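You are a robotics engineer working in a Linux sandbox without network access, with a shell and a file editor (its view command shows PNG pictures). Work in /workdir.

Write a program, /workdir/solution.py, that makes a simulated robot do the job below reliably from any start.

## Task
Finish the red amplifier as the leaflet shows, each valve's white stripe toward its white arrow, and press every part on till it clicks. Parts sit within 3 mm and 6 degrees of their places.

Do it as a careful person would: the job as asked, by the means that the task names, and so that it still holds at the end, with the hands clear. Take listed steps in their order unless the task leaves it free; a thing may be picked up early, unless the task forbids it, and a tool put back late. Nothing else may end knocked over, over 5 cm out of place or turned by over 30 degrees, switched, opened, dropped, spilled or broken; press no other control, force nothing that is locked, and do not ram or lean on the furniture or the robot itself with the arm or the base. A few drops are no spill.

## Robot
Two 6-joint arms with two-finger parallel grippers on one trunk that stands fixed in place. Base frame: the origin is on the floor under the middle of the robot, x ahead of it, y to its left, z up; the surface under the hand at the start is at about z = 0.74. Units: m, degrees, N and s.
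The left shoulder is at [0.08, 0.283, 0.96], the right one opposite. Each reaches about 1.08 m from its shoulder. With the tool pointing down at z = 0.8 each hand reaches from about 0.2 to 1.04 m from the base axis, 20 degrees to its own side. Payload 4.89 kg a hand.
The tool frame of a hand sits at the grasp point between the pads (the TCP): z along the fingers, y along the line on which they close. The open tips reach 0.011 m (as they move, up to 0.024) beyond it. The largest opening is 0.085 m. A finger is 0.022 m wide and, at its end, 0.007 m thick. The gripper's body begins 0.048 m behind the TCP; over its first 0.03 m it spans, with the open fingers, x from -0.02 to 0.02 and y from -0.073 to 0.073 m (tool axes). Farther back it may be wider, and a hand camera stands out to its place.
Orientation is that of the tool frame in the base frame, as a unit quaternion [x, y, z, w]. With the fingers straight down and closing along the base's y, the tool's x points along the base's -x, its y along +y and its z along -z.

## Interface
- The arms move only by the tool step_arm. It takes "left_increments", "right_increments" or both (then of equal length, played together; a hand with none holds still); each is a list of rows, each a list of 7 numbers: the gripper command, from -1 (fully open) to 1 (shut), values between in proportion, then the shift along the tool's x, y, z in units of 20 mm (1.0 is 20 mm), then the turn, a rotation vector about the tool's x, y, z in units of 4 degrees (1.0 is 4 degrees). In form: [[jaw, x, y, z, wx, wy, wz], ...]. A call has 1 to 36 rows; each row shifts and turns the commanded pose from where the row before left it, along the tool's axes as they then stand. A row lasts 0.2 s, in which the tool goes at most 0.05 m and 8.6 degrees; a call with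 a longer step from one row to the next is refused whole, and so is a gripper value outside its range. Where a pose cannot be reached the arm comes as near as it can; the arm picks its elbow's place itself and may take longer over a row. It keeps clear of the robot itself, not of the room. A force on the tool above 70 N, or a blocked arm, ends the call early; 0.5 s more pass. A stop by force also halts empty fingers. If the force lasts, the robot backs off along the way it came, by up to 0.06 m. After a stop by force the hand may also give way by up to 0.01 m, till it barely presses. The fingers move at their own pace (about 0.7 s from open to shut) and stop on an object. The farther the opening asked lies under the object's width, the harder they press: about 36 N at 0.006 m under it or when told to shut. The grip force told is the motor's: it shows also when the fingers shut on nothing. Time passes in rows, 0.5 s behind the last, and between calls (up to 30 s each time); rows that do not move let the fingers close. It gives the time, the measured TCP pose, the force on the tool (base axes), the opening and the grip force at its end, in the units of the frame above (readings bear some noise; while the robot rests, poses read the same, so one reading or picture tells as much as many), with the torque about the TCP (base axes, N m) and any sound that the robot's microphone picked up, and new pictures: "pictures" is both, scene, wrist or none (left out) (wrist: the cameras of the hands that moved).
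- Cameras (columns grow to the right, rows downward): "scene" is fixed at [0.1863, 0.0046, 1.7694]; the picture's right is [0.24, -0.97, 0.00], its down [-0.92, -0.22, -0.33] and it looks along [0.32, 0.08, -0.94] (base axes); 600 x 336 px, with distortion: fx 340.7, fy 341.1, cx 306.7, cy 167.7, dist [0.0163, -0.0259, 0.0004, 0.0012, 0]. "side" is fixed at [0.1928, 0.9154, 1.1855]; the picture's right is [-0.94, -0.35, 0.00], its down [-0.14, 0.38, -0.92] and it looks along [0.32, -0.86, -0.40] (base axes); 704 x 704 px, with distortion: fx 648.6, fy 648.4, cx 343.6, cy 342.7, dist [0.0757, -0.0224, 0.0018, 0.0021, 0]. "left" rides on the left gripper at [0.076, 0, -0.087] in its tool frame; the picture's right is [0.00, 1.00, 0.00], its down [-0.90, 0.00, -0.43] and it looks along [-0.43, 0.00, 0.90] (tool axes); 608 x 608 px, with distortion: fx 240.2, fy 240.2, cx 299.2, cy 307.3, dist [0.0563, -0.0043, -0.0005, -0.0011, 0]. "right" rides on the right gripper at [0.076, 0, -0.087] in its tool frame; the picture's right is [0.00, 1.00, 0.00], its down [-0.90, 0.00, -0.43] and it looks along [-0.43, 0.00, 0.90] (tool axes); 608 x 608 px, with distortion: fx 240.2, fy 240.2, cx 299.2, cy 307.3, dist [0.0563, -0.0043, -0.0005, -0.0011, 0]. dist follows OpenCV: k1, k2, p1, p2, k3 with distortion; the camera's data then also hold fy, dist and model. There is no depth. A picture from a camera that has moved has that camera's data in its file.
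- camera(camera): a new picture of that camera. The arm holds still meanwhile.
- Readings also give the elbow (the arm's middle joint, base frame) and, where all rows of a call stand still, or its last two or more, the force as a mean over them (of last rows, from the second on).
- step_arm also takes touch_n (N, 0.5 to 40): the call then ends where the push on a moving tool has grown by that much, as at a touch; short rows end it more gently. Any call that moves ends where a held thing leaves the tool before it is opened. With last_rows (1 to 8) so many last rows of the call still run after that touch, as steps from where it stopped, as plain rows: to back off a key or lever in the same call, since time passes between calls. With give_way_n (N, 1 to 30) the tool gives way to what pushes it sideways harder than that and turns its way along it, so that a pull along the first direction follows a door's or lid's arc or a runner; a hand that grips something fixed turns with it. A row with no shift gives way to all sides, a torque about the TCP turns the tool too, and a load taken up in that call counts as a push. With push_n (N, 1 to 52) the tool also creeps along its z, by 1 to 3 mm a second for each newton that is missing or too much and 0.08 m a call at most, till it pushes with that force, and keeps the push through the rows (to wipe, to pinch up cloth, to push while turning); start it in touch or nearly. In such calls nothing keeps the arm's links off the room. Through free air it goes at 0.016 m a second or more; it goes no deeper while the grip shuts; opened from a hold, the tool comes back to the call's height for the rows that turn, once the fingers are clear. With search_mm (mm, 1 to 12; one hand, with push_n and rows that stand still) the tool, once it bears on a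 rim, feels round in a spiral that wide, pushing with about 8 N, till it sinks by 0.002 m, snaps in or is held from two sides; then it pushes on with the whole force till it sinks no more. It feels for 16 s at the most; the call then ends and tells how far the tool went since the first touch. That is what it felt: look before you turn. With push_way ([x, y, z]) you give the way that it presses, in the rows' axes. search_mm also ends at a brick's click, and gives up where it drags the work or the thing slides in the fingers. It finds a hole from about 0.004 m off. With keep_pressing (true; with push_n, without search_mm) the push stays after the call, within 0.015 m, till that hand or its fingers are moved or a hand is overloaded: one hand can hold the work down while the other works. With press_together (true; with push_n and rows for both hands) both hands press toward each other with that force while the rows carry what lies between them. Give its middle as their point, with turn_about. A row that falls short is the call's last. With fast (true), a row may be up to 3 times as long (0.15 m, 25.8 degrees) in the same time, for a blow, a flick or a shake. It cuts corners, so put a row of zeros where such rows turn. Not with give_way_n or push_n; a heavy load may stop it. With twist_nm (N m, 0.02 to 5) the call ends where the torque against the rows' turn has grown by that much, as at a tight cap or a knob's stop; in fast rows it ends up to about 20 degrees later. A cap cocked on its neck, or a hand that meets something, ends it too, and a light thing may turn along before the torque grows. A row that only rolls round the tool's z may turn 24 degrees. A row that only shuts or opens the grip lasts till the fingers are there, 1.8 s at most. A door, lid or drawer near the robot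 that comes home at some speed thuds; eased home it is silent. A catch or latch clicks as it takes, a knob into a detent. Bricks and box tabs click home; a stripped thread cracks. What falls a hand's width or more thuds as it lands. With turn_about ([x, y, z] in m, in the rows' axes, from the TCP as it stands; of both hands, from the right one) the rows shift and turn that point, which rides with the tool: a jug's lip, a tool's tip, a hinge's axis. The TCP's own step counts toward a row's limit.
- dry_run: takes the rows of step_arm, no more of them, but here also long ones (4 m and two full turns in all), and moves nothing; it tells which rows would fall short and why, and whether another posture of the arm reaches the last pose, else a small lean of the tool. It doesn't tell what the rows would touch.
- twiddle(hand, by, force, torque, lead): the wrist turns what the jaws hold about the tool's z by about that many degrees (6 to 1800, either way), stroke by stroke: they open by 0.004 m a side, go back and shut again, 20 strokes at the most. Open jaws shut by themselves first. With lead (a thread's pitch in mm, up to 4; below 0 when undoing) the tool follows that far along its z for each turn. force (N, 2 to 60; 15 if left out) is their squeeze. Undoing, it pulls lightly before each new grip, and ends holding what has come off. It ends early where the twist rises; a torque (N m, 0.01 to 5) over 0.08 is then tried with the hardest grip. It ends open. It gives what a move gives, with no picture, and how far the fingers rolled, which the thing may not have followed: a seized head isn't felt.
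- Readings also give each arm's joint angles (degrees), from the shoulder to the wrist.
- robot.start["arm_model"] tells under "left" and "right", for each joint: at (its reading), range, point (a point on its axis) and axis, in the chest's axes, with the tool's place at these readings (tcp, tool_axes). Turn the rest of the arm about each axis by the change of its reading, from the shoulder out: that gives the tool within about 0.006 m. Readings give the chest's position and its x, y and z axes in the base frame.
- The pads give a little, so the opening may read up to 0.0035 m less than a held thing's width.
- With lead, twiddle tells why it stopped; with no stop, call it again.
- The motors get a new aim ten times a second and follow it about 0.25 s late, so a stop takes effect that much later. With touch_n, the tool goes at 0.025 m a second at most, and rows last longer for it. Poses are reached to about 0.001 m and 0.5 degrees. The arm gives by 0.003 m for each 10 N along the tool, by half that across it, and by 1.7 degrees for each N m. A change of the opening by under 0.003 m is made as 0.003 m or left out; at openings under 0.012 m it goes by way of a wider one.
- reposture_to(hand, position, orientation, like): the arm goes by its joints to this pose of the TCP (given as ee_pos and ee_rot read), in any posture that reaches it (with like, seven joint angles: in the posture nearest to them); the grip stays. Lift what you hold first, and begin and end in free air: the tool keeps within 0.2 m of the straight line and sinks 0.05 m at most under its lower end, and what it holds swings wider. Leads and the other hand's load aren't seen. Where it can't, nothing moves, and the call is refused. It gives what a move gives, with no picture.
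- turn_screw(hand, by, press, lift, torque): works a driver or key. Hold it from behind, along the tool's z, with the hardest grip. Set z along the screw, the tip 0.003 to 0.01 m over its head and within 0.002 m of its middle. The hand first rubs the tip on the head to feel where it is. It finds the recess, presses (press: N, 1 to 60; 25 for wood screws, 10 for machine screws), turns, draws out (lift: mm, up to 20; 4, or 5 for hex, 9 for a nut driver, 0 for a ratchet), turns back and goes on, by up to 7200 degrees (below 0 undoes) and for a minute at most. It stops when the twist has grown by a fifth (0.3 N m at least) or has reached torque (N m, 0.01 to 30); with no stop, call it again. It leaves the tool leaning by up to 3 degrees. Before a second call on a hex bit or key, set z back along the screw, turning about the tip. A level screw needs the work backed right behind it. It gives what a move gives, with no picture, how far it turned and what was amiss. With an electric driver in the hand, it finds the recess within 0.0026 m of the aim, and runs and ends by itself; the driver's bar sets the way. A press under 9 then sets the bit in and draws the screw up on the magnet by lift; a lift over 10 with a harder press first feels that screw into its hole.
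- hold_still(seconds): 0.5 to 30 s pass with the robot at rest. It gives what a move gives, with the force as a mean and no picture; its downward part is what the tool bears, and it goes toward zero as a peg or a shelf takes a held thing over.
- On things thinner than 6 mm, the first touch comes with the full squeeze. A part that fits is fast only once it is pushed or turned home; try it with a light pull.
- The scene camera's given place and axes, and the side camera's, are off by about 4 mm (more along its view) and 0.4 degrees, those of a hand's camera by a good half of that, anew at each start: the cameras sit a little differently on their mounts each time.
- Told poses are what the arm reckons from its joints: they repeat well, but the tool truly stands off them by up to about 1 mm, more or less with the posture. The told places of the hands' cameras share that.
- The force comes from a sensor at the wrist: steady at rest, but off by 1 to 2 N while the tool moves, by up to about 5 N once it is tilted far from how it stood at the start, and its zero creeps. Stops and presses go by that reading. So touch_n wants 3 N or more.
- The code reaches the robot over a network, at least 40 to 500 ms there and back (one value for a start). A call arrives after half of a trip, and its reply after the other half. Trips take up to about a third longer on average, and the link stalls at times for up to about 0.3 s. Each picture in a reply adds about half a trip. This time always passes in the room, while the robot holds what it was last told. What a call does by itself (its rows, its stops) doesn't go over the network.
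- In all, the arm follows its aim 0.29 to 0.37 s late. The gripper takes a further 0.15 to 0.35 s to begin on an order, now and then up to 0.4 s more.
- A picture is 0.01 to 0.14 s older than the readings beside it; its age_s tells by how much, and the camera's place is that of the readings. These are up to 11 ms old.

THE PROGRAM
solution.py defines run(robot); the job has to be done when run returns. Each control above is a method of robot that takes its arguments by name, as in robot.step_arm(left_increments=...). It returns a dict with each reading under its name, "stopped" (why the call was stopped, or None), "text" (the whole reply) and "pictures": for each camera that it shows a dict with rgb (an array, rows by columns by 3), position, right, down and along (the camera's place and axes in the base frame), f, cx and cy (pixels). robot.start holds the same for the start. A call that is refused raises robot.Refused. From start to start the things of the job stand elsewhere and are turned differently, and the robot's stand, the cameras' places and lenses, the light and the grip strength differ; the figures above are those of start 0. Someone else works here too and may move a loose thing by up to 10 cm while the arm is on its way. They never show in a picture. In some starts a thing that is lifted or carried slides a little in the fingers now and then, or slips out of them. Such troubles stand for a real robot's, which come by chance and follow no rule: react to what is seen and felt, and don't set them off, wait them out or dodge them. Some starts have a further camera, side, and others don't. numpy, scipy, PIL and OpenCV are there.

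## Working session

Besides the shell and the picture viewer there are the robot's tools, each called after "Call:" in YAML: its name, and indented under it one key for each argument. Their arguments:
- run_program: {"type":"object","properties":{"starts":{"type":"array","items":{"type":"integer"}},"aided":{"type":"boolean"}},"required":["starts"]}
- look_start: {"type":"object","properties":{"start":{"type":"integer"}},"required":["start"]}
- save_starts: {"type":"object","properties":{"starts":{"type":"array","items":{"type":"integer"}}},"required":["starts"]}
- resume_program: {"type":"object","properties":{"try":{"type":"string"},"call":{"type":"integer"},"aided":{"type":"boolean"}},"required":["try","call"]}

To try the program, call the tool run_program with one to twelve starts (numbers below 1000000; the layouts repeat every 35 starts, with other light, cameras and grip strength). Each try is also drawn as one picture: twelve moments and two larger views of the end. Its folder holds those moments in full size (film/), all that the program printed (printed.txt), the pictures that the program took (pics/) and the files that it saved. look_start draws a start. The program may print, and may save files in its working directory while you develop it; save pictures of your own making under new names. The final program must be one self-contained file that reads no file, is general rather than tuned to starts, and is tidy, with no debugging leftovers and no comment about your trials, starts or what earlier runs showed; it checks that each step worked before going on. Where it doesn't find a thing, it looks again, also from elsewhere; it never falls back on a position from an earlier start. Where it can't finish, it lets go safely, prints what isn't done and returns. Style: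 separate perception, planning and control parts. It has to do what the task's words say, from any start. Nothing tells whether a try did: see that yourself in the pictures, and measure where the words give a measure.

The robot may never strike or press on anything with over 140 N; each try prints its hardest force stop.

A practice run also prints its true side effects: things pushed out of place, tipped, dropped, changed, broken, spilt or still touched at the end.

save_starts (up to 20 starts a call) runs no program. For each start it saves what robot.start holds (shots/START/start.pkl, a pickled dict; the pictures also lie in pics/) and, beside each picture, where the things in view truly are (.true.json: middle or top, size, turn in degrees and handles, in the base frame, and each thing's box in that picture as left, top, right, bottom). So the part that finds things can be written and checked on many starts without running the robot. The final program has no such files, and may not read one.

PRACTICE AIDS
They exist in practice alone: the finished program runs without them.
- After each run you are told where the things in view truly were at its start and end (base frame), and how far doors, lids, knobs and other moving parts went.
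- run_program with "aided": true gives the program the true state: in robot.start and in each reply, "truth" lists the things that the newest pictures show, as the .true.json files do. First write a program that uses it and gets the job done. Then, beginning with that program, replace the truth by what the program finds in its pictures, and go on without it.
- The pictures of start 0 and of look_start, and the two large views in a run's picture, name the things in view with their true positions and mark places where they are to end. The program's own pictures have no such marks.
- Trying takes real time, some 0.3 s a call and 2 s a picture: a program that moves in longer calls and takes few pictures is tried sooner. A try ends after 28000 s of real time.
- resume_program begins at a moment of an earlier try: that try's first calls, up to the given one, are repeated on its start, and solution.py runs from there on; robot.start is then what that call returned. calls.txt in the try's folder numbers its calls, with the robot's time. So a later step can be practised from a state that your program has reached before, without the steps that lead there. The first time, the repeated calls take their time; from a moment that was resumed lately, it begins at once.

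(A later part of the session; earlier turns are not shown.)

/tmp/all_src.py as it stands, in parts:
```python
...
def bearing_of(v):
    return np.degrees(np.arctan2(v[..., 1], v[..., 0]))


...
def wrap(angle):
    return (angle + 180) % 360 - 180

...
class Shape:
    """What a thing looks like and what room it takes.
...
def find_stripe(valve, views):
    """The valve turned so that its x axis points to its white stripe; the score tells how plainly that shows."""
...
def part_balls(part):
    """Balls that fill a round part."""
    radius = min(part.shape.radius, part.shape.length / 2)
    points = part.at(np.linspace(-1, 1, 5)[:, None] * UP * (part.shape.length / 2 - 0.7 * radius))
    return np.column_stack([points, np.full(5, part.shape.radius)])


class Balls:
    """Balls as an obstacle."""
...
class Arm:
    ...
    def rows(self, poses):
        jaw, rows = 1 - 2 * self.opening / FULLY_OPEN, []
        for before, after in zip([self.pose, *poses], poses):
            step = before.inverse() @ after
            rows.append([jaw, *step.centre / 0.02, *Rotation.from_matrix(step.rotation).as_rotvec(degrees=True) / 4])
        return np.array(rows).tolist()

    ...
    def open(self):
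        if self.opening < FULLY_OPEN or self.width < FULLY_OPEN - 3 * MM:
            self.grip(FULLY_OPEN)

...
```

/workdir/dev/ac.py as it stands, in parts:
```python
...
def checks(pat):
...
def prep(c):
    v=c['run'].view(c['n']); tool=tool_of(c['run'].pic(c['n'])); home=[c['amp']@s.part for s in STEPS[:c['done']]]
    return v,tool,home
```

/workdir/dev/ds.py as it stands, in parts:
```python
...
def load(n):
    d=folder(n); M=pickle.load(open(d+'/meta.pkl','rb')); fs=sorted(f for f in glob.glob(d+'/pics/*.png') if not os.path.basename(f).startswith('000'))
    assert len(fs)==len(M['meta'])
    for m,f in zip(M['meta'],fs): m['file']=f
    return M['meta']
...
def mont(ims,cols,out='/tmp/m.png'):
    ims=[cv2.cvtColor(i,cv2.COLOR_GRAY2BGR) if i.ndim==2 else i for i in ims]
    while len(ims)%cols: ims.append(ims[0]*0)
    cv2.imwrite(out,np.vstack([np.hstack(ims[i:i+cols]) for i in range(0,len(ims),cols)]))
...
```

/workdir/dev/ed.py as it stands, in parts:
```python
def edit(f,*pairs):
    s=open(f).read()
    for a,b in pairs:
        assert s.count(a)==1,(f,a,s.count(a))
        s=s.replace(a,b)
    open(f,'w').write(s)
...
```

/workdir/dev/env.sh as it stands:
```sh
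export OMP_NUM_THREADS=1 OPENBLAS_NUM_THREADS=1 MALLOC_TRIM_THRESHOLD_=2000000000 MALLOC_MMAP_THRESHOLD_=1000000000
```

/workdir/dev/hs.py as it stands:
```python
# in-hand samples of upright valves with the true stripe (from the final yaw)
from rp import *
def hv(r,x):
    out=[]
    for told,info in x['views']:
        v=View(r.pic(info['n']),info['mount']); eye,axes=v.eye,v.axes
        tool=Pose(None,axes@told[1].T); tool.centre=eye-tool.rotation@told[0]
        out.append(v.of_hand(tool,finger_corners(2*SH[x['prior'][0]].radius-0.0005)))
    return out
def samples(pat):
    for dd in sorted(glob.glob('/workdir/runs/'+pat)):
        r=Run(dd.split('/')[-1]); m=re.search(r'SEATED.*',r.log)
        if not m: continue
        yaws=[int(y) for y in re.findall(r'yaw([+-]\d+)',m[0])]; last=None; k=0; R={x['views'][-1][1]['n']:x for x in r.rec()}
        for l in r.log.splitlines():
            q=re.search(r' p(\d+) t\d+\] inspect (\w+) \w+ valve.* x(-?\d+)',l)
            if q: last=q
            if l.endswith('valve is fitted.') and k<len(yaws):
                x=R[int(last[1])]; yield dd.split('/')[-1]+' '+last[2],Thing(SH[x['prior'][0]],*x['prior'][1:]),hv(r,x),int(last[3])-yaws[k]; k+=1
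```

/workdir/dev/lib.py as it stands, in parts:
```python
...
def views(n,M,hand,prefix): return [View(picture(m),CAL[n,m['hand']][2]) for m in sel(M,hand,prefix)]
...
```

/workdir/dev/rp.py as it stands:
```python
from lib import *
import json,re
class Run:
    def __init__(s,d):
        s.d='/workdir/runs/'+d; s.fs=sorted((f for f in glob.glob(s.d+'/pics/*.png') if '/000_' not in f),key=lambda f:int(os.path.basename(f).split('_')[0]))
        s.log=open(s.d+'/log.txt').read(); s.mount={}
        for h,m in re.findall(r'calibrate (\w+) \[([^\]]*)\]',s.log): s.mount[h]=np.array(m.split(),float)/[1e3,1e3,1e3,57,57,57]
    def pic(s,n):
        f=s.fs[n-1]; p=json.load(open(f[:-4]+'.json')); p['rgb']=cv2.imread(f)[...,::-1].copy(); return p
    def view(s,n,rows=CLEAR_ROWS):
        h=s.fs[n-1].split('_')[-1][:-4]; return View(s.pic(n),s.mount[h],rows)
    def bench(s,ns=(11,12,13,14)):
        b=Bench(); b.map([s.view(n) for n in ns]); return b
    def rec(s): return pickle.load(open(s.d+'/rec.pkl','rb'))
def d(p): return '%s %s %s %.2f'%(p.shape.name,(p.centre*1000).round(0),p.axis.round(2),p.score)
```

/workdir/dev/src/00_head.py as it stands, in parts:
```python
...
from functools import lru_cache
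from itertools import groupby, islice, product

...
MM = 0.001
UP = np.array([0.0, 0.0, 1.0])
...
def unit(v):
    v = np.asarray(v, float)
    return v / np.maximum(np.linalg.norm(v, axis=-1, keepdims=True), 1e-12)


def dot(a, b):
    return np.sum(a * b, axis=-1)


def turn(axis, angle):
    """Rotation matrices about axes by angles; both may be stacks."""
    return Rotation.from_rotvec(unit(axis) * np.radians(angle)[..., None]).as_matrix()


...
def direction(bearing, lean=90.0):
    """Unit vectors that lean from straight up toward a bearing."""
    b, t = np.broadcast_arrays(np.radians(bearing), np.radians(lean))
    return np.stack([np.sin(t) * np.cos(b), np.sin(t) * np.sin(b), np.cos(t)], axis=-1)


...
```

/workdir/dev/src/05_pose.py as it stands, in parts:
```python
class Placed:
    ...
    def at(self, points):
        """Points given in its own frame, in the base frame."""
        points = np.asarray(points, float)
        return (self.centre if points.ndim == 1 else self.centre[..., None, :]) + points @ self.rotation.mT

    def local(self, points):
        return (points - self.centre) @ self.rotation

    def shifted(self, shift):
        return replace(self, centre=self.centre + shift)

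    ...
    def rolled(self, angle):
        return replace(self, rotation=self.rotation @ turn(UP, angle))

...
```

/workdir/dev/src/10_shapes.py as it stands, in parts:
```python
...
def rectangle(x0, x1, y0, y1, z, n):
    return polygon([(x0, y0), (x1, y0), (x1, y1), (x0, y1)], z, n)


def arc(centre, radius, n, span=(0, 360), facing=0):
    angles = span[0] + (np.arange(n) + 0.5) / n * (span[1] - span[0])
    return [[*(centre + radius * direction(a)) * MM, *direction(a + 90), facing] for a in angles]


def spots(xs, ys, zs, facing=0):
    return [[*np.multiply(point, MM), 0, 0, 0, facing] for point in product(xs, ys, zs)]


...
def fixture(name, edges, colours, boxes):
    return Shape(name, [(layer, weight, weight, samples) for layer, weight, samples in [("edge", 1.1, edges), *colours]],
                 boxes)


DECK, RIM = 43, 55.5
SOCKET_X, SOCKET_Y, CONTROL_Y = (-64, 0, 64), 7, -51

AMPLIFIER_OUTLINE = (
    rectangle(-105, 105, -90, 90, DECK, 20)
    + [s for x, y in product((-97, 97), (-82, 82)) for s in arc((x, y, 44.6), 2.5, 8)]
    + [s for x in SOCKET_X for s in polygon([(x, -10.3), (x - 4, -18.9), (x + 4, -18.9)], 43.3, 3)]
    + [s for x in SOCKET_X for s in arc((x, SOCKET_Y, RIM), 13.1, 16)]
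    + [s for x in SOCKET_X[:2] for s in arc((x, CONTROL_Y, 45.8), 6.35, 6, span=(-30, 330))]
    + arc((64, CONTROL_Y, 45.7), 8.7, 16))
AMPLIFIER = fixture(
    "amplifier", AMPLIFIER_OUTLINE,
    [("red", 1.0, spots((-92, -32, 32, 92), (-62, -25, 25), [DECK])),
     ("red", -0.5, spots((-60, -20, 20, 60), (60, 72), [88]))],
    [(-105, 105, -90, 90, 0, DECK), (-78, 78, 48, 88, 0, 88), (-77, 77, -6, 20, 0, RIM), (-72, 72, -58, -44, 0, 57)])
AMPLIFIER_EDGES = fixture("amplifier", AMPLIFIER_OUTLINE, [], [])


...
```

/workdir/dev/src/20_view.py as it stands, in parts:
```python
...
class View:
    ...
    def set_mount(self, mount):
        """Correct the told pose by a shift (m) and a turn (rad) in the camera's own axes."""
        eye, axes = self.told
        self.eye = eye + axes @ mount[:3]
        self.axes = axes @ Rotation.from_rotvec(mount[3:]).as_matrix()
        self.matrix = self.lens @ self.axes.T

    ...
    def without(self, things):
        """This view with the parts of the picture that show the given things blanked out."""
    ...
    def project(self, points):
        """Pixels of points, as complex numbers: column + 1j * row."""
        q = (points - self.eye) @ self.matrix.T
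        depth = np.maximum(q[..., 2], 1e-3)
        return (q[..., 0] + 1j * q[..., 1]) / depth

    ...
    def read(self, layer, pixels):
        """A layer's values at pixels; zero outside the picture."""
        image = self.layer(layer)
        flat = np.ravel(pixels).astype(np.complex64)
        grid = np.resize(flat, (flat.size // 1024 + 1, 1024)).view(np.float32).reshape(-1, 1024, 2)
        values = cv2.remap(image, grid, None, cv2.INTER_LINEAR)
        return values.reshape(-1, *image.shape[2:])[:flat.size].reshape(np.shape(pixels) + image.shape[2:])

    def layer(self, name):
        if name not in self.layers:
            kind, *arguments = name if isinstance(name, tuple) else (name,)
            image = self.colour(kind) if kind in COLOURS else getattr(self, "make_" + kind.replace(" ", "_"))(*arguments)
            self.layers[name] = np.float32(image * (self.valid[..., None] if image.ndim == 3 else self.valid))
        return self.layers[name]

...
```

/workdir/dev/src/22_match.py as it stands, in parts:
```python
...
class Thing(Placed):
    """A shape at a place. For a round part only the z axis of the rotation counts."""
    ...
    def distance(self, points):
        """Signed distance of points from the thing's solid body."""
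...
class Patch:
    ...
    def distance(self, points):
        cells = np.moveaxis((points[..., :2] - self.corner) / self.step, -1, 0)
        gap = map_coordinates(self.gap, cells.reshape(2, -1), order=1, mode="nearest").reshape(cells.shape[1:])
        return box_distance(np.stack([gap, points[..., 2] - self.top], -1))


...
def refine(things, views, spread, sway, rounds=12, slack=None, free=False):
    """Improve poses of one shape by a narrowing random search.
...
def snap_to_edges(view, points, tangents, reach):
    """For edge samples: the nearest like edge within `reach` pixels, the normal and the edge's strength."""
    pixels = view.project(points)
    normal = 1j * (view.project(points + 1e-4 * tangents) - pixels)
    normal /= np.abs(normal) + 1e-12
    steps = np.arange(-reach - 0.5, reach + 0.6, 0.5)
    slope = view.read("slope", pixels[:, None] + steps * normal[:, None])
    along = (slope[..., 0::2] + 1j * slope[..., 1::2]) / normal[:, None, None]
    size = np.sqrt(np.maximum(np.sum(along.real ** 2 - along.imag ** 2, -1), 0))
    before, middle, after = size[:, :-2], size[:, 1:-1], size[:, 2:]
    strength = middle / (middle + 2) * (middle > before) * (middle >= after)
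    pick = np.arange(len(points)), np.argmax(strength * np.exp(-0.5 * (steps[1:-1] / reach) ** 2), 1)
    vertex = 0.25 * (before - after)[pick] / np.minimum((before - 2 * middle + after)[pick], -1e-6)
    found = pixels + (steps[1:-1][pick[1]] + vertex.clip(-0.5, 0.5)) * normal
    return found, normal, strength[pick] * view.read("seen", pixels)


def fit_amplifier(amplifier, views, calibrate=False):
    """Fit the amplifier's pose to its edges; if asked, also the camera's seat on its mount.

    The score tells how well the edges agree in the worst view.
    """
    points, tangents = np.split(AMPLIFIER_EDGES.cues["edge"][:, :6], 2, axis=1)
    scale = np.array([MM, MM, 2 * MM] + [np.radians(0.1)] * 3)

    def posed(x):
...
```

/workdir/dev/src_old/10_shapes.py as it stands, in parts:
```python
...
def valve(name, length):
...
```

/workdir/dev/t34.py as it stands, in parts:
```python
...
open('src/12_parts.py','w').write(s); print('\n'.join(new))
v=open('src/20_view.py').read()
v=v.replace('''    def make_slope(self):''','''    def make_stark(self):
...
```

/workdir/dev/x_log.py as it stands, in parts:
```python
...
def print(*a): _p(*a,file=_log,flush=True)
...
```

View /tmp/m.png

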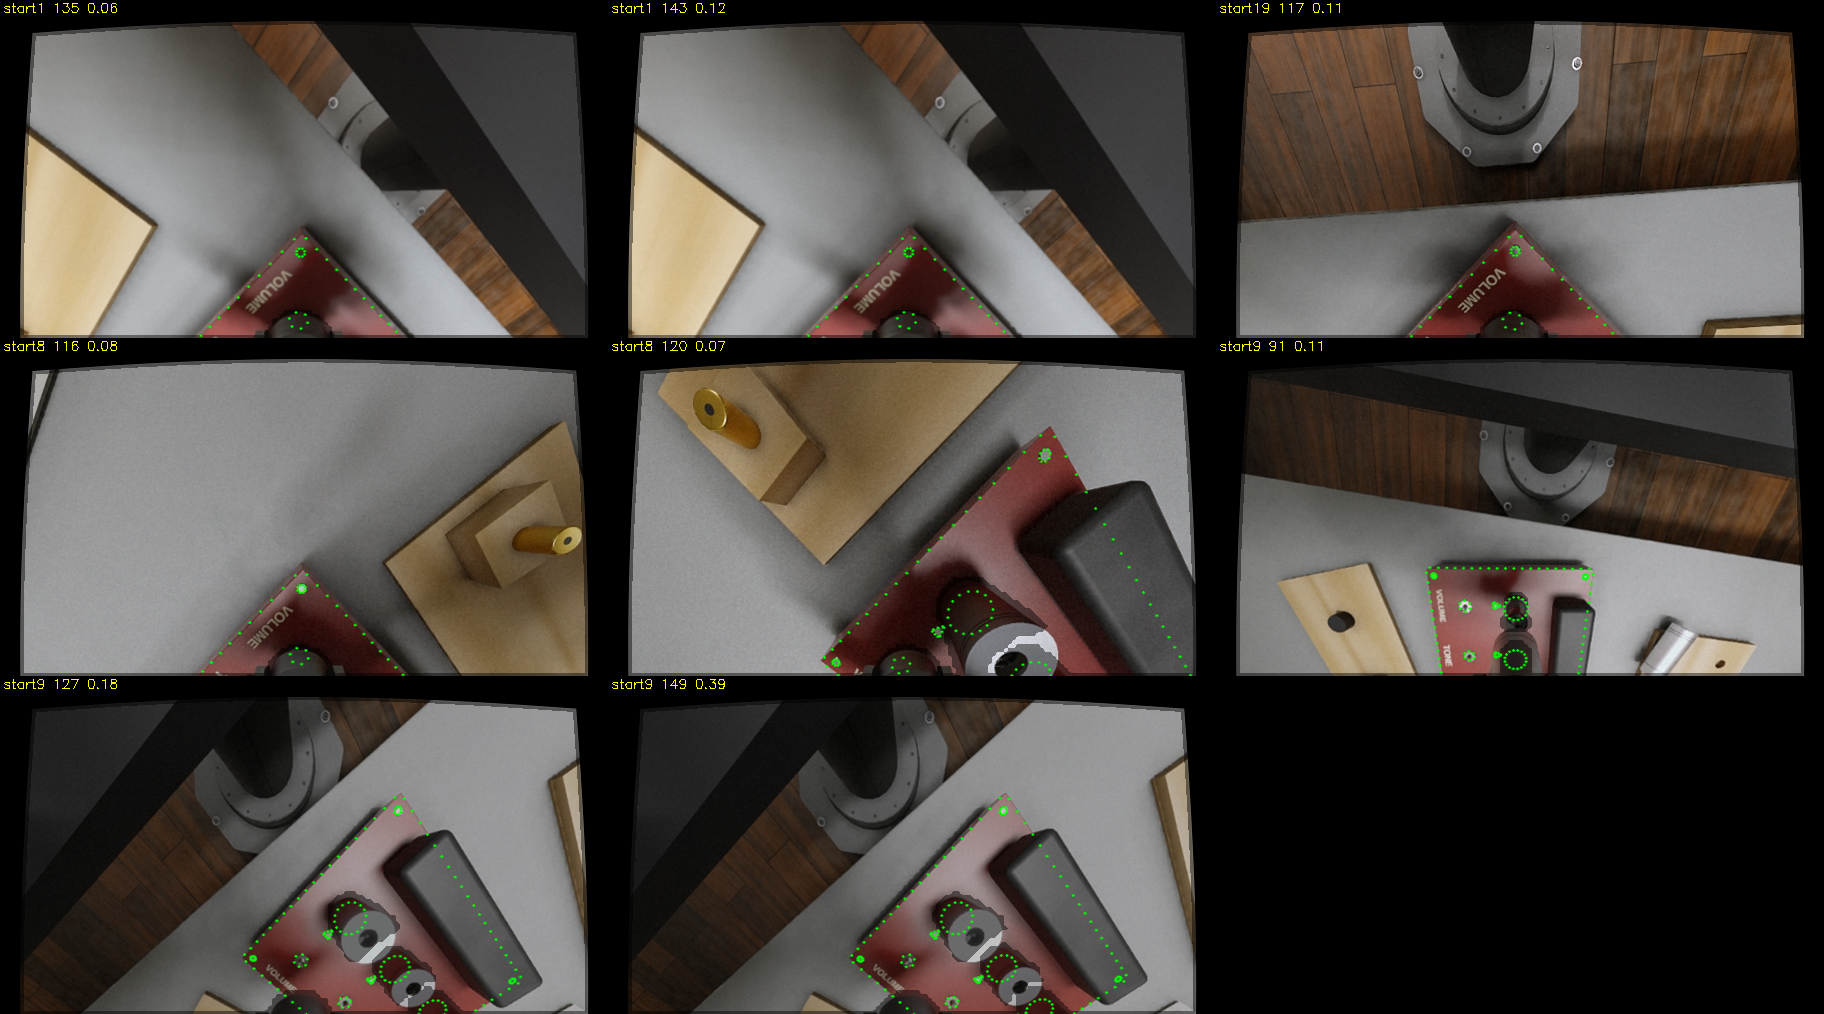

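```bash
cd /workdir/dev && . ./env.sh && cat ed.py && sed -n 75,130p src/30_body.py && grep -n "calibrate\|follow\|check_amp" ../runs/02[01]_start5/log.txt | head -12 | cut -c1-200; cat src/24_parts.py
```

```text
def edit(f,*pairs):
    s=open(f).read()
    for a,b in pairs:
        assert s.count(a)==1,(f,a,s.count(a))
        s=s.replace(a,b)
    open(f,'w').write(s)
def cut(f,a,b,new=''):
    s=open(f).read(); i=s.index(a); j=s.index(b,i); open(f,'w').write(s[:i]+new+s[j:])

BODY_BALLS = MM * np.array(
    [(x, y, z, 11) for x in (-9, 9) for y, z in product((-64, -43, -21, 0, 21, 43, 64), (-59, -76))]
    + [(0, y, -40, 17) for y in (-52, 52)] + [(0, 0, z, 42) for z in (-105, -135, -165, -195)]
    + [(x, y, -100, 21) for x in (55, 82) for y in (-8, 8)])


def gripper_balls(opening):
    return np.vstack([finger_balls(round(opening, 4)), BODY_BALLS])


def part_balls(part):
    """Balls that fill a round part."""
    radius = min(part.shape.radius, part.shape.length / 2)
    points = part.at(np.linspace(-1, 1, 5)[:, None] * UP * (part.shape.length / 2 - 0.7 * radius))
    return np.column_stack([points, np.full(5, part.shape.radius)])


class Balls:
    """Balls as an obstacle."""

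    def __init__(self, pose, balls):
        self.centres, self.radii = pose.at(balls[:, :3]), balls[:, 3]

    def distance(self, points):
        return np.min([np.linalg.norm(points - c, axis=-1) - r for c, r in zip(self.centres, self.radii)], axis=0)


def room(poses, balls, things):
    """The least gap between balls that ride on the poses and the things or the table."""
    points = poses.at(balls[:, :3])
    return np.min(np.minimum(clearance(points, things), points[..., 2] - TABLE) - balls[:, 3], axis=-1)


def arm_room(hand, poses, things):
    """The least gap between the wrist and forearm and the things or the table."""
    links = posture(hand, poses)[3]
    return np.min(np.minimum(clearance(links, things), links[..., 2] - TABLE), axis=-1) - 0.07


def plan_routes(hand, start, goal, balls, things):
    """Ways from start to goal that keep clear, as lists of waypoints: the straight one, then ever higher ones."""
    need = min(0.015, 0.7 * room(start, balls, things), 0.7 * room(goal, balls, things)) - MM
    routes = [[goal]]
    for height in (0.9, 0.97, 1.04, 1.11):
        above = [pose.shifted(UP * max(height - pose.centre[2], 0)) for pose in (start, goal)]
        middle = (above[0].centre + above[1].centre) / 2
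        routes += [[*above, goal], [above[0], Pose(np.array([0.45, *middle[1:]]), goal.rotation), above[1], goal]]
    for route in routes:
        legs = [glide(hand, a, b, 0.015) for a, b in zip([start] + route, route)]
        if all(room(leg, balls, things).min() > need and arm_room(hand, leg, things).min() > 0 for leg in legs):
            yield route


../runs/020_start5/log.txt:2:  [18-29 p7 t39] calibrate left [-2.8 -0.4  0.  -0.   0.   0. ] err [0.6 1.2] 0.6
../runs/020_start5/log.txt:3:  [29-40 p10 t57] calibrate right [ 1.  -2.  -0.9  0.   0.1  0. ] err [0.4 0.8] 0.3
../runs/021_start5/log.txt:2:  [18-29 p7 t38] calibrate left [-2.7 -0.5 -0.2 -0.1 -0.   0. ] err [-19.2  13.5] 0.1
../runs/021_start5/log.txt:3:  [29-40 p10 t56] calibrate right [ 0.7 -1.5 -0.9  0.1  0.1  0.1] err [-21.2  14. ] -0.2
../runs/021_start5/log.txt:11:  [140-141 p30 t245] check_amplifier 1.39 err [0.5 0.4] -0.1
../runs/021_start5/log.txt:12:  [142-143 p31 t249] check_amplifier 1.54 err [0.6 0.4] -0.1
../runs/021_start5/log.txt:21:  [195-196 p39 t345] check_amplifier 1.57 err [0.9 0.9] 0.1
../runs/021_start5/log.txt:22:  [197-198 p40 t350] check_amplifier 1.72 err [0.6 0.8] 0.2
../runs/021_start5/log.txt:33:  [278-279 p52 t496] check_amplifier 1.19 err [0.7 0.6] -0.1
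../runs/021_start5/log.txt:34:  [280-281 p53 t500] check_amplifier 0.89 err [0.6 0.5] -0.1
../runs/021_start5/log.txt:45:  [362-363 p65 t647] check_amplifier 1.54 err [0.6 0.3] -0.2
../runs/021_start5/log.txt:46:  [364-365 p66 t650] check_amplifier 1.56 err [0.7 0.4] -0.1

def resting_height(shape, centres, axes, boards):
    """How high the centres of round parts lie when they are lowered onto the table and the boards."""
    h, r = shape.length / 2, shape.radius
    skin = [[*(r * direction(a))[:2], z] for a in (0, 45, -45, 90, -90, 180) for z in np.linspace(-h, h, 5)]
    offsets = np.array(skin) @ frame(axes, ASKEW * MM - UP).transpose(0, 2, 1)
    floor = np.full(offsets.shape[:2], TABLE)
    for thing in boards:
        _, x, _, y, _, top = thing.shape.boxes[0].ravel()
        p = np.abs(thing.local(centres[:, None] + offsets))
        floor[(p[..., 0] < x) & (p[..., 1] < y)] = TABLE + top
    return np.max(floor - offsets[..., 2], axis=1)


def stances(shape, places, boards):
    """The poses in which a round part may rest over the places: lying or propped, upright, and tilted."""
    around = np.arange(0, 360, 45.0 if shape in KNOBS else 15.0)
    ways = [(around, (90, 74, 106) if shape in SHIELDS else [90]), ([0], [0])] + [(around, [30])] * (shape in KNOBS)
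    for bearings, leans in ways:
        centres = np.repeat(places, len(bearings), 0)
        axes = np.array([direction(np.tile(bearings, len(places)), lean) for lean in leans])
        heights = np.array([resting_height(shape, centres, leaning, boards) for leaning in axes])
        centres[:, 2] = heights.min(0)
        if leans == [0]:
            centres[:, 2] = upright_height(shape, centres[:, 2] - shape.length / 2)
        yield centres, frame(axes[heights.argmin(0), np.arange(len(centres))], ASKEW)


def upright_height(shape, ground):
    """How high an upright part's centre is over ground of a height: valves and the jack stand in holes."""
    if shape is JACK:
        return ground * 0 + TABLE + 39 * MM
    return ground + shape.length / 2 - 7 * MM * (shape in VALVES) * (ground > TABLE + MM)


def part_candidates(shape, views, places, boards, count=12):
    """Likely poses of a round part whose middle lies over one of the places."""
    found = []
    for centres, rotations in stances(shape, places, boards):
        scores = match(shape, views, centres, rotations, 2.5 * MM, 2)
        seeds = best_apart(scores, np.hstack([centres, 0.03 * rotations[:, :, 2]]), count, 0.016)
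        found += refine([Thing(shape, centres[i], rotations[i]) for i in seeds], views, 2.5 * MM, 7, 5, 1.5 * MM, free=True)
    found.sort(key=lambda part: -part.score)
    return polish(found[:count] + [flipped(part) for part in found[:count // 2] if abs(part.axis[2]) < 0.7], views)


def flipped(part):
    return replace(part, rotation=part.rotation * [1, -1, -1])


def polish(parts, views):
    return refine(parts, views, 1.5 * MM, 3 if parts[0].shape.length > 0.03 else 7, 8, 0.9 * MM, free=True)


def at_rest(part, views, boards):
    """The part laid level or stood upright on the table or a board, if the views allow that."""
    grounds = TABLE + np.array([0] + [board.shape.boxes[0, 2, 1] for board in boards if board.distance(part.centre) < 0.045])
    if abs(part.axis[2]) < 0.2:
        axis, heights = unit(part.axis * [1, 1, 0]), grounds + part.shape.radius
    elif abs(part.axis[2]) > 0.96:
        axis, heights = UP * np.sign(part.axis[2]), upright_height(part.shape, grounds)
    else:
        return part
    seeds = [Thing(part.shape, np.append(part.centre[:2], height), frame(axis, ASKEW)) for height in heights]
    rested = max(refine(seeds, views, 1.2 * MM, 2, 8, 0.9 * MM), key=lambda seed: seed.score)
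    return replace(rested, score=max(rested.score, part.score)) if rested.score > 0.75 * part.score else part


def overlap(a, b):
    """Whether two round parts would have to share room."""
    core = a.at(np.linspace(-1, 1, 7)[:, None] * UP * max(a.shape.length / 2 - a.shape.radius * 0.7, 0))
    return b.distance(core).min() < 0.5 * a.shape.radius


def choose_parts(candidates, wanted):
    """The best set of candidates, at most one for each wanted shape, of which no two overlap."""
    candidates = sorted(candidates, key=lambda part: -part.score)
    clash = [[a is b or overlap(a, b) or overlap(b, a) for b in candidates] for a in candidates]
    beams = [(0.0, ())]
    for shape in wanted:
        beams += [(total + (part.score + 0.05) * (part.shape.length + 0.2), chosen + (i,)) for total, chosen in beams
                  for i, part in enumerate(candidates) if part.shape is shape and not any(clash[i][j] for j in chosen)]
        beams = sorted({(round(total, 9), tuple(sorted(chosen))) for total, chosen in beams}, reverse=True)[:300]
    return [candidates[i] for i in beams[0][1]]


def busy_places(views, middle, half, solid):
    """Places on the table near `middle` where the views show edges and no solid thing stands."""
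    grid = level_grid(5 * MM, TABLE + 0.02, middle[:2], (half, half))
    busy = cv2.blur(np.maximum(top_map(views, "busy", grid), top_map(views, "busy", grid + 0.02 * UP)), (5, 5))
    return grid[(busy > 0.08) & (clearance(grid, solid) > 6 * MM)
                & (np.linalg.norm((grid - middle)[..., :2], axis=-1) < half)]
```

```bash
cd /workdir/dev && . ./env.sh && cp -r src src_bak1 && python - <<'E'
from ed import *
edit('src/10_shapes.py',('''AMPLIFIER_OUTLINE = (
    rectangle(-105, 105, -90, 90, DECK, 20)
''','''AMPLIFIER = fixture(
    "amplifier",
    rectangle(-105, 105, -90, 90, DECK, 20)
'''),('''    + arc((64, CONTROL_Y, 45.7), 8.7, 16))
AMPLIFIER = fixture(
    "amplifier", AMPLIFIER_OUTLINE,
''','''    + arc((64, CONTROL_Y, 45.7), 8.7, 16),
'''),('''AMPLIFIER_EDGES = fixture("amplifier", AMPLIFIER_OUTLINE, [], [])
''',''))
edit('src/20_view.py',('''    def layer(self, name):
''','''    def edge_at(self, points, tangents):
        """How plainly edges run through points along their tangents: up to 1, and below 0 if they run across."""
        pixels = self.project(points)
        along = (self.project(points + MM * tangents) - pixels) ** 2
        edge = self.read(("blurred", "edge", 0.6), pixels)
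        return -(edge[..., 0] * along.real + edge[..., 1] * along.imag) / (np.abs(along) + 1e-9)

    def layer(self, name):
'''))
edit('src/26_held.py',('''        pixels = view.project(points)
        along = (view.project(points + MM * axis) - pixels) ** 2
        edge = view.read(("blurred", "edge", 0.6), pixels)
        marks += np.maximum(-(edge[..., 0] * along.real + edge[..., 1] * along.imag) / np.abs(along), 0) / len(views)
''','''        marks += np.maximum(view.edge_at(points, axis), 0) / len(views)
'''))
s=open('src/22_match.py').read(); i=s.index('def fit_amplifier')
s=s[:i]+'''def plain_edges(view, amplifier):
    """Points and tangents of the amplifier's edges that neither its transformer hides nor a side wall confounds."""
    points, tangents = np.split(AMPLIFIER.cues["edge"][:, :6], 2, axis=1)
    sight = unit(amplifier.local(view.eye) - points)
    hidden = amplifier.distance(amplifier.at(points + sight * np.linspace(0.02, 0.06, 9)[:, None, None])).min(0) < 2 * MM
    walled = np.isclose(points[:, 2], DECK * MM) & (dot(sight, np.cross(tangents, UP)) > -0.02)
    return points[~hidden & ~walled], tangents[~hidden & ~walled]


def agreement(view, amplifier):
    """How well the amplifier's edges show where they should; a middling value if the view holds few of them."""
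    points, tangents = plain_edges(view, amplifier)
    points, tangents = amplifier.at(points), tangents @ amplifier.rotation.T
    return (view.edge_at(points, tangents).sum() + 6) / (view.read("seen", view.project(points)).sum() + 15)


def fit_amplifier(amplifier, views, calibrate=False):
    """Fit the amplifier's pose to its edges; if asked, also the camera's seat on its mount.

    The first view has to show it whole. The score tells how well the edges agree in the worst view.
    """
    scale = np.array([MM, MM, 2 * MM] + [np.radians(0.1)] * 3)

    def posed(x):
        if calibrate:
            for view in views:
                view.set_mount(x[3:] * scale)
        return Thing(AMPLIFIER, amplifier.centre + [x[0] * MM, x[1] * MM, 0], turn(UP, x[2]) @ amplifier.rotation)

    x = np.zeros(9 if calibrate else 3)
    guesses = [refine([amplifier], [view], 4 * MM, 1)[0] for view in views[:None if calibrate else 1]]
    edges = [plain_edges(view, amplifier) for view in views]
    for reach in (3, 2.5, 2, 1.5, 1.5):
        snaps = [snap_to_edges(view, guess.at(points), tangents @ guess.rotation.T, reach)
                 for view, guess, (points, tangents) in zip(views, cycle(guesses), edges)]

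        def misfit(x):
            thing = posed(x)
            gaps = np.concatenate([((view.project(thing.at(points)) - found) / normal).real * strength
                                   for view, (points, _), (found, normal, strength) in zip(views, edges, snaps)])
            return np.append(gaps / (1 + (gaps / (0.25 * reach)) ** 2) ** 0.35, 0.2 * x[3:])

        x = least_squares(misfit, x, max_nfev=20).x
        guesses = [posed(x)]
    thing = posed(x)
    thing.score = min(agreement(view, thing) for view in views)
    return thing, x[3:] * scale[:len(x) - 3]
'''
open('src/22_match.py','w').write(s)
edit('src/00_head.py',('import groupby','import cycle, groupby'))
edit('src/05_pose.py',('''(self.centre if points.ndim == 1 else self.centre[..., None, :]) + points''','''(self.centre if points.ndim == 1 else self.centre[..., None, :]) + points'''))
E
cat > t46.py <<'E'
from ac import *
rng=np.random.default_rng(0); rows=[]
for c in checks('022_*'):
    v,tool,home=prep(c); w=v.without([Balls(tool,part_balls(c['held'])),*home])
    if not c['second']: vs=[w]
    else: vs=vs+[w]
    a,_=fit_amplifier(c['amp'],vs); e=(a.centre-c['amp'].centre)[:2]*1000
    p,t=plain_edges(w,a); n=w.read('seen',w.project(a.at(p))).sum()
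    fake=[agreement(w,a.shifted(direction(rng.uniform(0,360))*d*MM).rolled(rng.normal()*2)) for d in (4,6,10,15,20,30,50,80)]
    rows.append((c['done'],n,agreement(w,a),max(fake),*e,*c['err'][:2]))
    if agreement(w,a)<0.4 or max(fake)>0.25 or np.abs(e).max()>1.3: print(c['name'],c['n'],c['done'],'B' if c['second'] else 'A','n%d'%n,'%.2f'%agreement(w,a),'fake %.2f'%max(fake),e.round(1),c['err'])
R=np.array(rows); print(len(R),np.percentile(R[:,2],[0,5,25,50,75]),np.percentile(R[:,3],[50,75,95,100]))
E
time python t46.py
```

```text
start1 82 2 B n22 0.58 fake 0.31 [-0.7 -0.1] [-0.8 -0.2 -0. ]
start1 135 6 B n8 0.54 fake 0.40 [-0.1  0.1] [-0.3 -1.1 -0.3]
start1 139 6 B n8 0.47 fake 0.36 [ 0.2 -0.1] [ 0.2 -1.2 -0.4]
start1 143 6 B n8 0.52 fake 0.30 [-0.3  0.1] [-0.4 -1.2 -0.2]
start19 30 0 A n126 0.73 fake 0.14 [-1.4  0.5] [-1.5  0.5  0.6]
start19 59 2 A n85 0.63 fake 0.13 [-2.   0.4] [-2.   0.3  0.6]
start19 60 2 B n41 0.61 fake 0.22 [-1.7  0.4] [-1.8  0.3  0.5]
start19 72 3 A n136 0.72 fake 0.09 [-1.6  0.6] [-1.5  0.7  0.6]
start19 73 3 B n131 0.73 fake 0.17 [-1.7  0.6] [-1.7  0.7  0.6]
start19 98 5 A n115 0.68 fake 0.13 [-2.3  0.1] [-2.4  0.2  0.6]
start19 99 5 B n130 0.69 fake 0.10 [-2.2  0.2] [-2.3  0.3  0.6]
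start19 113 6 B n8 0.44 fake 0.40 [-0.5  1.3] [-1.5  1.4  0.7]
start19 116 6 A n29 0.56 fake 0.26 [-0.6  1.2] [-1.6  1.5  0.7]
start19 117 6 B n8 0.49 fake 0.40 [-0.6  1.2] [-1.6  1.5  0.7]
start19 120 6 A n28 0.58 fake 0.26 [-0.6  0.9] [-1.7  1.1  0.7]
start19 121 6 B n8 0.47 fake 0.31 [-0.6  0.9] [-1.6  1.4  0.7]
start3 87 3 B n74 0.74 fake 0.27 [0.4 0. ] [ 0.4  0.  -0. ]
start3 142 8 B n25 0.63 fake 0.31 [ 0.4 -0.6] [ 0.6 -0.3 -0.1]
start6 97 5 A n70 0.67 fake 0.25 [0.6 0.5] [0.3 0.3 0.4]
start8 115 6 A n28 0.59 fake 0.28 [0.3 0.1] [ 0.3  0.1 -0.3]
start8 116 6 B n8 0.56 fake 0.33 [0.3 0.1] [ 0.3  0.1 -0.3]
start8 119 6 A n51 0.12 fake 0.09 [-8.  -1.6] [-9.3 -2.  -0.1]
start8 120 6 B n26 0.17 fake 0.25 [-9.1 -1.2] [-9.3 -2.  -0.1]
start8 124 6 B n8 0.55 fake 0.40 [0. 0.] [ 0.2  0.2 -0.3]
start8 142 7 B n64 0.73 fake 0.26 [0.4 0.3] [ 0.2  0.3 -0.3]
start9 50 1 B n22 0.56 fake 0.28 [0.6 0.2] [0.3 0.1 0. ]
start9 66 2 B n57 0.69 fake 0.31 [0.4 0.5] [ 0.3  0.5 -0.1]
start9 91 4 A n63 0.22 fake 0.29 [-2.5 -3.2] [0.2 0.6 0.1]
start9 127 6 A n49 0.10 fake 0.24 [-1.8  9.2] [0.3 0.3 0.2]
start9 130 6 A n53 0.32 fake 0.10 [-2.4  2.5] [ 0.3 -0.1  0.1]
125 [0.1008 0.4656 0.6252 0.6838 0.7253] [0.1532 0.208  0.3146 0.4   ]
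real	1m25.058s
user	1m25.216s
sys	0m1.201s
```

```bash
cd /workdir/dev && . ./env.sh && python - <<'E'
from ed import *
edit('src/22_match.py',('''    guesses = [refine([amplifier], [view], 4 * MM, 1)[0] for view in views[:None if calibrate else 1]]
''','''    guesses = [max([amplifier, *refine([amplifier] * 6, [view], 4 * MM, 1)], key=lambda guess: agreement(view, guess))
               for view in views[:None if calibrate else 1]]
'''))
E
cat > t47.py <<'E'
from ac import *
rng=np.random.default_rng(0); rows=[]
EDG=Shape('e',[]); EDG.cues={'edge':AMPLIFIER.cues['edge']}; EDG.boxes=AMPLIFIER.boxes
for c in checks('022_*'):
    if c['second']: continue
    v,tool,home=prep(c); w=v.without([Balls(tool,part_balls(c['held'])),*home])
    row=[]
    for d in (2,4,7):
        a0=c['amp'].shifted(direction(rng.uniform(0,360))*d*MM).rolled(rng.normal()*d/4)
        for sh,n in ((AMPLIFIER,1),(EDG,1),(EDG,5)):
            a=max((replace(a,shape=AMPLIFIER) for a in refine([replace(a0,shape=sh)]*n,[w],4*MM,1)),key=lambda a:agreement(w,a)); row.append(np.linalg.norm(a.centre-c['amp'].centre)*1000)
    rows.append(row)
R=np.array(rows); print(len(R),(R>3).sum(0),np.median(R,0))
E
time python t47.py
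```

```text
65 [ 6  0  0  7  0  0 11  2  0] [0.8481 0.6315 0.663  0.7331 0.618  0.6235 0.8637 0.6722 0.6354]
real	1m22.331s
user	1m21.339s
sys	0m0.859s
```

```bash
cd /workdir/dev && . ./env.sh && python - <<'E'
from ed import *
edit('src/10_shapes.py',('''AMPLIFIER = fixture(
    "amplifier",
    rectangle(-105, 105, -90, 90, DECK, 20)
''','''AMPLIFIER_OUTLINE = (
    rectangle(-105, 105, -90, 90, DECK, 20)
'''),('''    + arc((64, CONTROL_Y, 45.7), 8.7, 16),
    [("red", 1.0, spots((-92, -32, 32, 92), (-62, -25, 25), [DECK])),
     ("red", -0.5, spots((-60, -20, 20, 60), (60, 72), [88]))],
    [(-105, 105, -90, 90, 0, DECK), (-78, 78, 48, 88, 0, 88), (-77, 77, -6, 20, 0, RIM), (-72, 72, -58, -44, 0, 57)])
''','''    + arc((64, CONTROL_Y, 45.7), 8.7, 16))
AMPLIFIER_BOXES = [(-105, 105, -90, 90, 0, DECK), (-78, 78, 48, 88, 0, 88), (-77, 77, -6, 20, 0, RIM),
                   (-72, 72, -58, -44, 0, 57)]
AMPLIFIER = fixture("amplifier", AMPLIFIER_OUTLINE,
                    [("red", 1.0, spots((-92, -32, 32, 92), (-62, -25, 25), [DECK])),
                     ("red", -0.5, spots((-60, -20, 20, 60), (60, 72), [88]))], AMPLIFIER_BOXES)
AMPLIFIER_EDGES = fixture("amplifier", AMPLIFIER_OUTLINE, [], AMPLIFIER_BOXES)
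'''))
edit('src/22_match.py',('''    guesses = [max([amplifier, *refine([amplifier] * 6, [view], 4 * MM, 1)], key=lambda guess: agreement(view, guess))
''','''    seeds = [replace(amplifier, shape=AMPLIFIER_EDGES)] * 5
    guesses = [max(refine(seeds, [view], 4 * MM, 1), key=lambda guess: agreement(view, guess))
'''),('.sum() + 6) /','.sum() + 7) /'))
E
cat > t43.py <<'E'
from hs import *
def disc_ends(valve, view, W, mode):
    across = unit(np.cross(valve.axis, view.eye - valve.centre))
    sides, heights = np.arange(-16, 16.01, 0.1) * MM, np.arange(-2.75, 2.76, 0.25) * MM
    points = valve.at((18.2 * MM - valve.shape.length / 2 + heights)[:, None, None] * UP) + sides[:, None] * across
    light = np.log(view.read("light", view.project(points))+20)
    k=5
    if mode==0: ridge = light[k:-k] - (light[:-2*k]+light[2*k:])/2
    elif mode==1: ridge = np.maximum(light[k:-k] - np.maximum(light[:-2*k], light[2*k:]),0)
    else: ridge = np.maximum(light[k:-k] - (light[:-2*k]+light[2*k:])/2,0)
    fall = gaussian_filter1d(ridge, 4, 1, 1)
    ends = np.sqrt(np.maximum(fall[:, :-2*W], 0) * np.maximum(-fall[:, 2*W:], 0))
    if mode==3: ends=(fall[:, :-2*W]-fall[:, 2*W:])/2
    return gaussian_filter1d(ends,1.5,0), sides[W:-W], across
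def joint(p,vs,W,mode):
    E=[disc_ends(p,v,W,mode) for v in vs]
    xs,ss=np.meshgrid(np.arange(-4,4.01,0.05)*MM,np.arange(-1,1.01,0.05)*MM,indexing='ij')
    tot=0
    for e,sides,across in E:
        u=xs*across[0]+ss
        tot=tot+np.array([np.interp(u,sides,row) for row in e])
    h,i,j=np.unravel_index(tot.argmax(),tot.shape)
    prof=tot.max((0,2)); second=prof[np.abs(xs[:,0]-xs[i,j])>1*MM].max()
    return xs[i,j],ss[i,j],h,tot.max(),second/tot.max()
if __name__=='__main__':
  S=pickle.load(open('/tmp/S.pkl','rb'))
  for _,p,vs,t in S:
    p.shape=SH[p.shape]
    for v in vs: v.rgb=np.float32(v.rgb)
  for mode in (0,1,2,3):
   for W in (92,):
    out=[];errs=[]
    for name,p,vs,t in S:
        x,s,h,sc,sec=joint(p,vs,W,mode)
        ws=[]
        for v in vs:
            w=copy(v); w.eye=v.eye-s*unit(np.cross(p.axis,v.eye-p.centre)); ws.append(w)
        q=find_stripe(p.shifted([x,0,0]),ws); e=wrap(bearing_of(q.rotation[:,0])-t)
        out.append((name,(x+p.centre[0])*1000,s*1000,h,sc*100,sec,e,q.score)); errs.append(e)
    print(mode,W); O=np.array([o[1:] for o in out]).T
    for nm,row in zip('x s h score second err plain'.split(),O): print('  %7s'%nm,' '.join('%5.1f'%x if nm!='second' else '%5.2f'%x for x in row))
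E
time python t43.py
```

```text
0 92
        x  -1.9  -0.4   0.1  -1.1  -1.1  -1.3  -0.1  -0.2  -0.0  -4.2   0.6   0.1  -0.7   0.3   1.0   0.5   0.6   1.2
        s   0.0   0.4   0.3  -0.3  -0.3  -0.2  -0.3  -0.6  -0.3   0.2  -0.0  -0.1  -0.1  -0.3  -0.0   0.3   0.2   0.3
        h   7.0   7.0   6.0   6.0   7.0   7.0   7.0   6.0   6.0   5.0   4.0   5.0   6.0   5.0   7.0   7.0   4.0   6.0
    score   3.1  11.0   8.0   7.6  13.1  19.9  10.2  15.8  18.7   7.5  12.7  13.2  15.5  12.6  18.4  10.5  11.4  13.6
   second  0.90  0.61  0.71  0.66  0.65  0.52  0.61  0.52  0.52  0.88  0.60  0.68  0.57  0.65  0.57  0.76  0.61  0.58
      err   0.5   0.5   1.5  -0.5   0.5   0.5   1.5  -0.5   0.5 -126.5   0.5   2.5  -1.5  -0.5   0.5   1.5   0.5   0.5
    plain   4.3   8.8  11.0   7.1  14.4  13.7  12.3   9.7  14.2   1.9   8.4  10.7   7.7  11.9   9.5   9.6   9.7   8.1
1 92
        x   1.3  -0.2  -0.2  -1.1  -1.1  -1.3  -0.1  -0.2   0.0  -1.1   0.5   0.2  -0.7   0.3   1.3   0.5   0.5   1.3
        s   0.2   0.4  -0.1  -0.3  -0.1  -0.2  -0.2  -0.6  -0.3   0.1  -0.2  -0.1  -0.1  -0.3  -0.1   0.3   0.2   0.2
        h   7.0   7.0   6.0   6.0   7.0   6.0   7.0   6.0   6.0   6.0   5.0   5.0   6.0   5.0   8.0   7.0   5.0   6.0
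    score   2.1   7.0   3.7   5.3   7.5  13.7   8.7   8.4   8.3   5.5   7.2   5.8   9.3   8.9   6.4   5.8   4.2   7.3
   second  0.74  0.63  0.62  0.70  0.56  0.56  0.64  0.62  0.54  0.90  0.53  0.57  0.57  0.63  0.58  0.71  0.57  0.50
      err   3.5   0.5  -1.5  -0.5   2.5   0.5   1.5  -0.5   0.5 131.5  -0.5   2.5  -1.5  -0.5  -0.5   1.5   0.5  -0.5
    plain   6.9   8.7  10.6   7.1  14.3  13.7  12.2   9.7  14.2   2.0   8.4  10.6   7.6  11.9   9.5   9.6   9.7   8.1
2 92
        x   1.5  -0.2  -0.2  -1.1  -1.1  -1.2  -0.1  -0.2   0.0  -4.1   0.5   0.1  -0.7   0.3   1.0   0.5   0.6   1.2
        s   0.0   0.4   0.1  -0.3  -0.2  -0.2  -0.3  -0.6  -0.3   0.2  -0.2  -0.1  -0.2  -0.3   0.1   0.3   0.2   0.3
        h   7.0   7.0   6.0   6.0   7.0   7.0   7.0   6.0   6.0   5.0   5.0   4.0   6.0   5.0   6.0   7.0   4.0   6.0
    score   2.8  10.2   6.1   7.0  10.6  19.3   9.5  13.9  14.1   7.0  11.3   9.7  13.6  12.4  13.6  10.0   8.6  12.8
   second  0.87  0.67  0.71  0.64  0.58  0.54  0.62  0.51  0.55  0.89  0.57  0.71  0.58  0.65  0.58  0.74  0.68  0.58
      err   1.5   0.5  -0.5  -0.5   1.5   0.5   1.5  -0.5   0.5 -127.5  -0.5   2.5  -2.5  -0.5   0.5   1.5   0.5   0.5
    plain   6.7   8.7  10.6   7.1  14.4  13.7  12.3   9.7  14.2   2.0   8.4  10.7   7.6  11.9   9.5   9.6   9.7   8.1
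3 92
        x  -1.9  -0.3   0.3  -1.1  -1.1  -1.2  -0.2  -0.2   0.0  -4.1   0.6   0.2  -0.7   0.3   1.0   0.5   0.7   1.3
        s   0.1   0.4   0.4  -0.3  -0.2  -0.2  -0.3  -0.5  -0.3   0.1  -0.1  -0.1  -0.1  -0.3   0.0   0.3   0.3   0.3
        h   7.0   7.0   6.0   6.0   8.0   7.0   6.0   6.0   6.0   5.0   5.0   5.0   6.0   5.0   6.0   7.0   4.0   6.0
    score   4.2  11.0   8.2   9.3  15.7  19.8  13.6  15.6  17.0   7.6  13.5  13.6  16.3  12.7  15.3  11.3  11.1  13.2
   second  0.87  0.64  0.68  0.67  0.51  0.53  0.70  0.49  0.58  0.91  0.57  0.64  0.59  0.65  0.69  0.71  0.69  0.63
      err   1.5   0.5   2.5  -0.5   1.5   0.5   1.5  -0.5   0.5 -127.5   0.5   2.5  -1.5  -0.5   0.5   1.5   0.5   0.5
    plain   4.6   8.8  11.0   7.1  14.4  13.7  12.2   9.6  14.2   2.0   8.3  10.6   7.7  11.9   9.5   9.6   9.7   8.0
real	0m14.512s
user	0m5.421s
sys	0m8.906s
```

```bash
cd /workdir/dev && . ./env.sh && cat > t48.py <<'E'
from hs import *
import t43
def disc_ends(valve, view, W, mode):
    across = unit(np.cross(valve.axis, view.eye - valve.centre))
    sides, heights = np.arange(-18, 18.01, 0.1) * MM, np.arange(-2.75, 2.76, 0.25) * MM
    points = valve.at((18.2 * MM - valve.shape.length / 2 + heights)[:, None, None] * UP) + sides[:, None] * across
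    light = np.log(view.read("light", view.project(points))+20)
    k=5; c,sig,m=mode
    ridge = np.maximum(light[k:-k] - (np.maximum(light[:-2*k], light[2*k:]) if m else (light[:-2*k]+light[2*k:])/2),0)
    ridge=gaussian_filter1d(ridge,1.5,0)
    ridge=np.tanh(ridge/c)
    if DBG is not None: DBG.append(cv2.resize(np.vstack([np.exp(light)-20,ridge*255]).clip(0,255).astype('u1'),None,fx=1,fy=2.5))
    fall = gaussian_filter1d(ridge, sig, 1, 1)
    ends = np.sqrt(np.maximum(fall[:, :-2*W], 0) * np.maximum(-fall[:, 2*W:], 0))
    return ends, sides[W:-W], across
t43.disc_ends=disc_ends
S=pickle.load(open('/tmp/S.pkl','rb'))
for _,p,vs,t in S:
    p.shape=SH[p.shape]
    for v in vs: v.rgb=np.float32(v.rgb)
for mode in [(0.15,6,1),(0.15,6,0),(0.3,6,0),(0.3,10,0),(0.3,6,1)]:
    out=[]; DBG=[] if mode==(0.3,6,1) else None
    for name,p,vs,t in S:
        x,s,h,sc,sec=t43.joint(p,vs,93,mode)
        ws=[]
        for v in vs:
            w=copy(v); w.eye=v.eye-s*unit(np.cross(p.axis,v.eye-p.centre)); ws.append(w)
        q=find_stripe(p.shifted([x,0,0]),ws); e=wrap(bearing_of(q.rotation[:,0])-t)
        out.append((name,(x+p.centre[0])*1000,sc*100,sec,e))
    print(mode); O=np.array([o[1:] for o in out]).T
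    for nm,row in zip('x score second err'.split(),O): print('  %7s'%nm,' '.join('%5.1f'%x if nm!='second' else '%5.2f'%x for x in row))
mont(DBG[:12]+DBG[36:48],4)
E
time python t48.py
```

```text
(0.15, 6, 1)
        x   1.3  -0.2  -0.3  -1.4  -1.0  -1.3  -0.2  -0.2   0.2  -1.0   0.5   0.3  -0.7   0.3   1.4   0.5   0.5   1.3
    score   9.2  19.8  10.3  19.2  13.8  24.5  19.6  17.4  19.2  14.6  16.4  12.1  20.2  20.4  12.5  16.9   9.5  18.9
   second  0.70  0.65  0.71  0.71  0.65  0.61  0.69  0.59  0.76  0.88  0.72  0.71  0.60  0.65  0.69  0.76  0.74  0.61
      err   2.5   0.5  -1.5  -0.5   2.5   0.5   2.5  -0.5   1.5 132.5  -1.5   3.5  -1.5  -0.5  -1.5   1.5   0.5  -0.5
(0.15, 6, 0)
        x   1.7  -0.3   0.0  -1.3  -1.0  -1.3  -0.1  -0.2   0.1  -1.0   0.7   0.4  -0.7   0.3   1.0   0.4   0.8   1.3
    score  11.3  19.4  14.6  19.8  18.4  22.1  19.3  16.5  22.0  15.5  22.1  19.2  19.9  19.3  20.4  18.0  18.1  18.9
   second  0.79  0.68  0.83  0.68  0.74  0.60  0.67  0.64  0.69  0.85  0.69  0.73  0.59  0.61  0.69  0.73  0.75  0.71
      err   0.5   1.5   0.5  -0.5   1.5   1.5   2.5  -0.5   0.5 132.5   1.5   3.5  -1.5  -0.5   0.5   1.5  -0.5   0.5
(0.3, 6, 0)
        x   1.7  -0.3   0.0  -1.3  -1.0  -1.3  -0.1  -0.2   0.1  -4.0   0.6   0.3  -0.7   0.3   1.0   0.5   0.8   1.2
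    score   7.2  17.6  11.8  15.8  15.3  21.8  15.6  17.5  19.9  12.2  18.9  16.1  18.5  17.8  18.7  17.3  15.0  18.6
   second  0.84  0.69  0.81  0.71  0.74  0.59  0.71  0.61  0.67  0.96  0.69  0.75  0.62  0.63  0.67  0.71  0.77  0.69
      err   0.5   1.5   0.5  -0.5   1.5   0.5   2.5  -0.5   0.5 -126.5   0.5   3.5  -1.5  -0.5   0.5   1.5  -0.5   0.5
(0.3, 10, 0)
        x   1.7  -0.3   0.1  -1.4  -0.9  -1.3  -0.1  -0.2   0.1  -0.6   0.6   0.3  -0.7   0.3   1.0   0.4   0.7   1.3
    score   5.1  11.8   7.7  11.5   9.6  12.5  11.0  12.2  12.8   7.5  12.4  11.5  12.0  10.7  11.4  12.2  10.3  12.6
   second  0.93  0.81  0.91  0.84  0.82  0.76  0.85  0.77  0.83  0.90  0.83  0.84  0.80  0.77  0.76  0.82  0.83  0.81
      err   0.5   0.5   1.5  -0.5   2.5   1.5   2.5  -1.5   0.5   1.5   0.5   3.5  -1.5  -0.5   0.5   1.5   0.5   0.5
(0.3, 6, 1)
        x   1.3  -0.2  -0.3  -1.4  -1.0  -1.3  -0.1  -0.2   0.2  -0.9   0.5   0.3  -0.7   0.3   1.4   0.4   0.5   1.3
    score   5.3  15.2   7.5  14.5  11.4  21.1  15.4  16.2  15.2  10.8  12.9  10.1  16.6  16.8  10.4  13.7   8.3  15.5
   second  0.72  0.68  0.70  0.73  0.65  0.61  0.71  0.58  0.75  0.94  0.68  0.69  0.64  0.61  0.69  0.74  0.72  0.60
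      err   2.5   0.5  -1.5  -0.5   2.5   0.5   2.5  -0.5   1.5 132.5  -1.5   2.5  -1.5  -0.5  -1.5   0.5   0.5  -0.5
real	0m8.980s
user	0m7.515s
sys	0m1.431s
```

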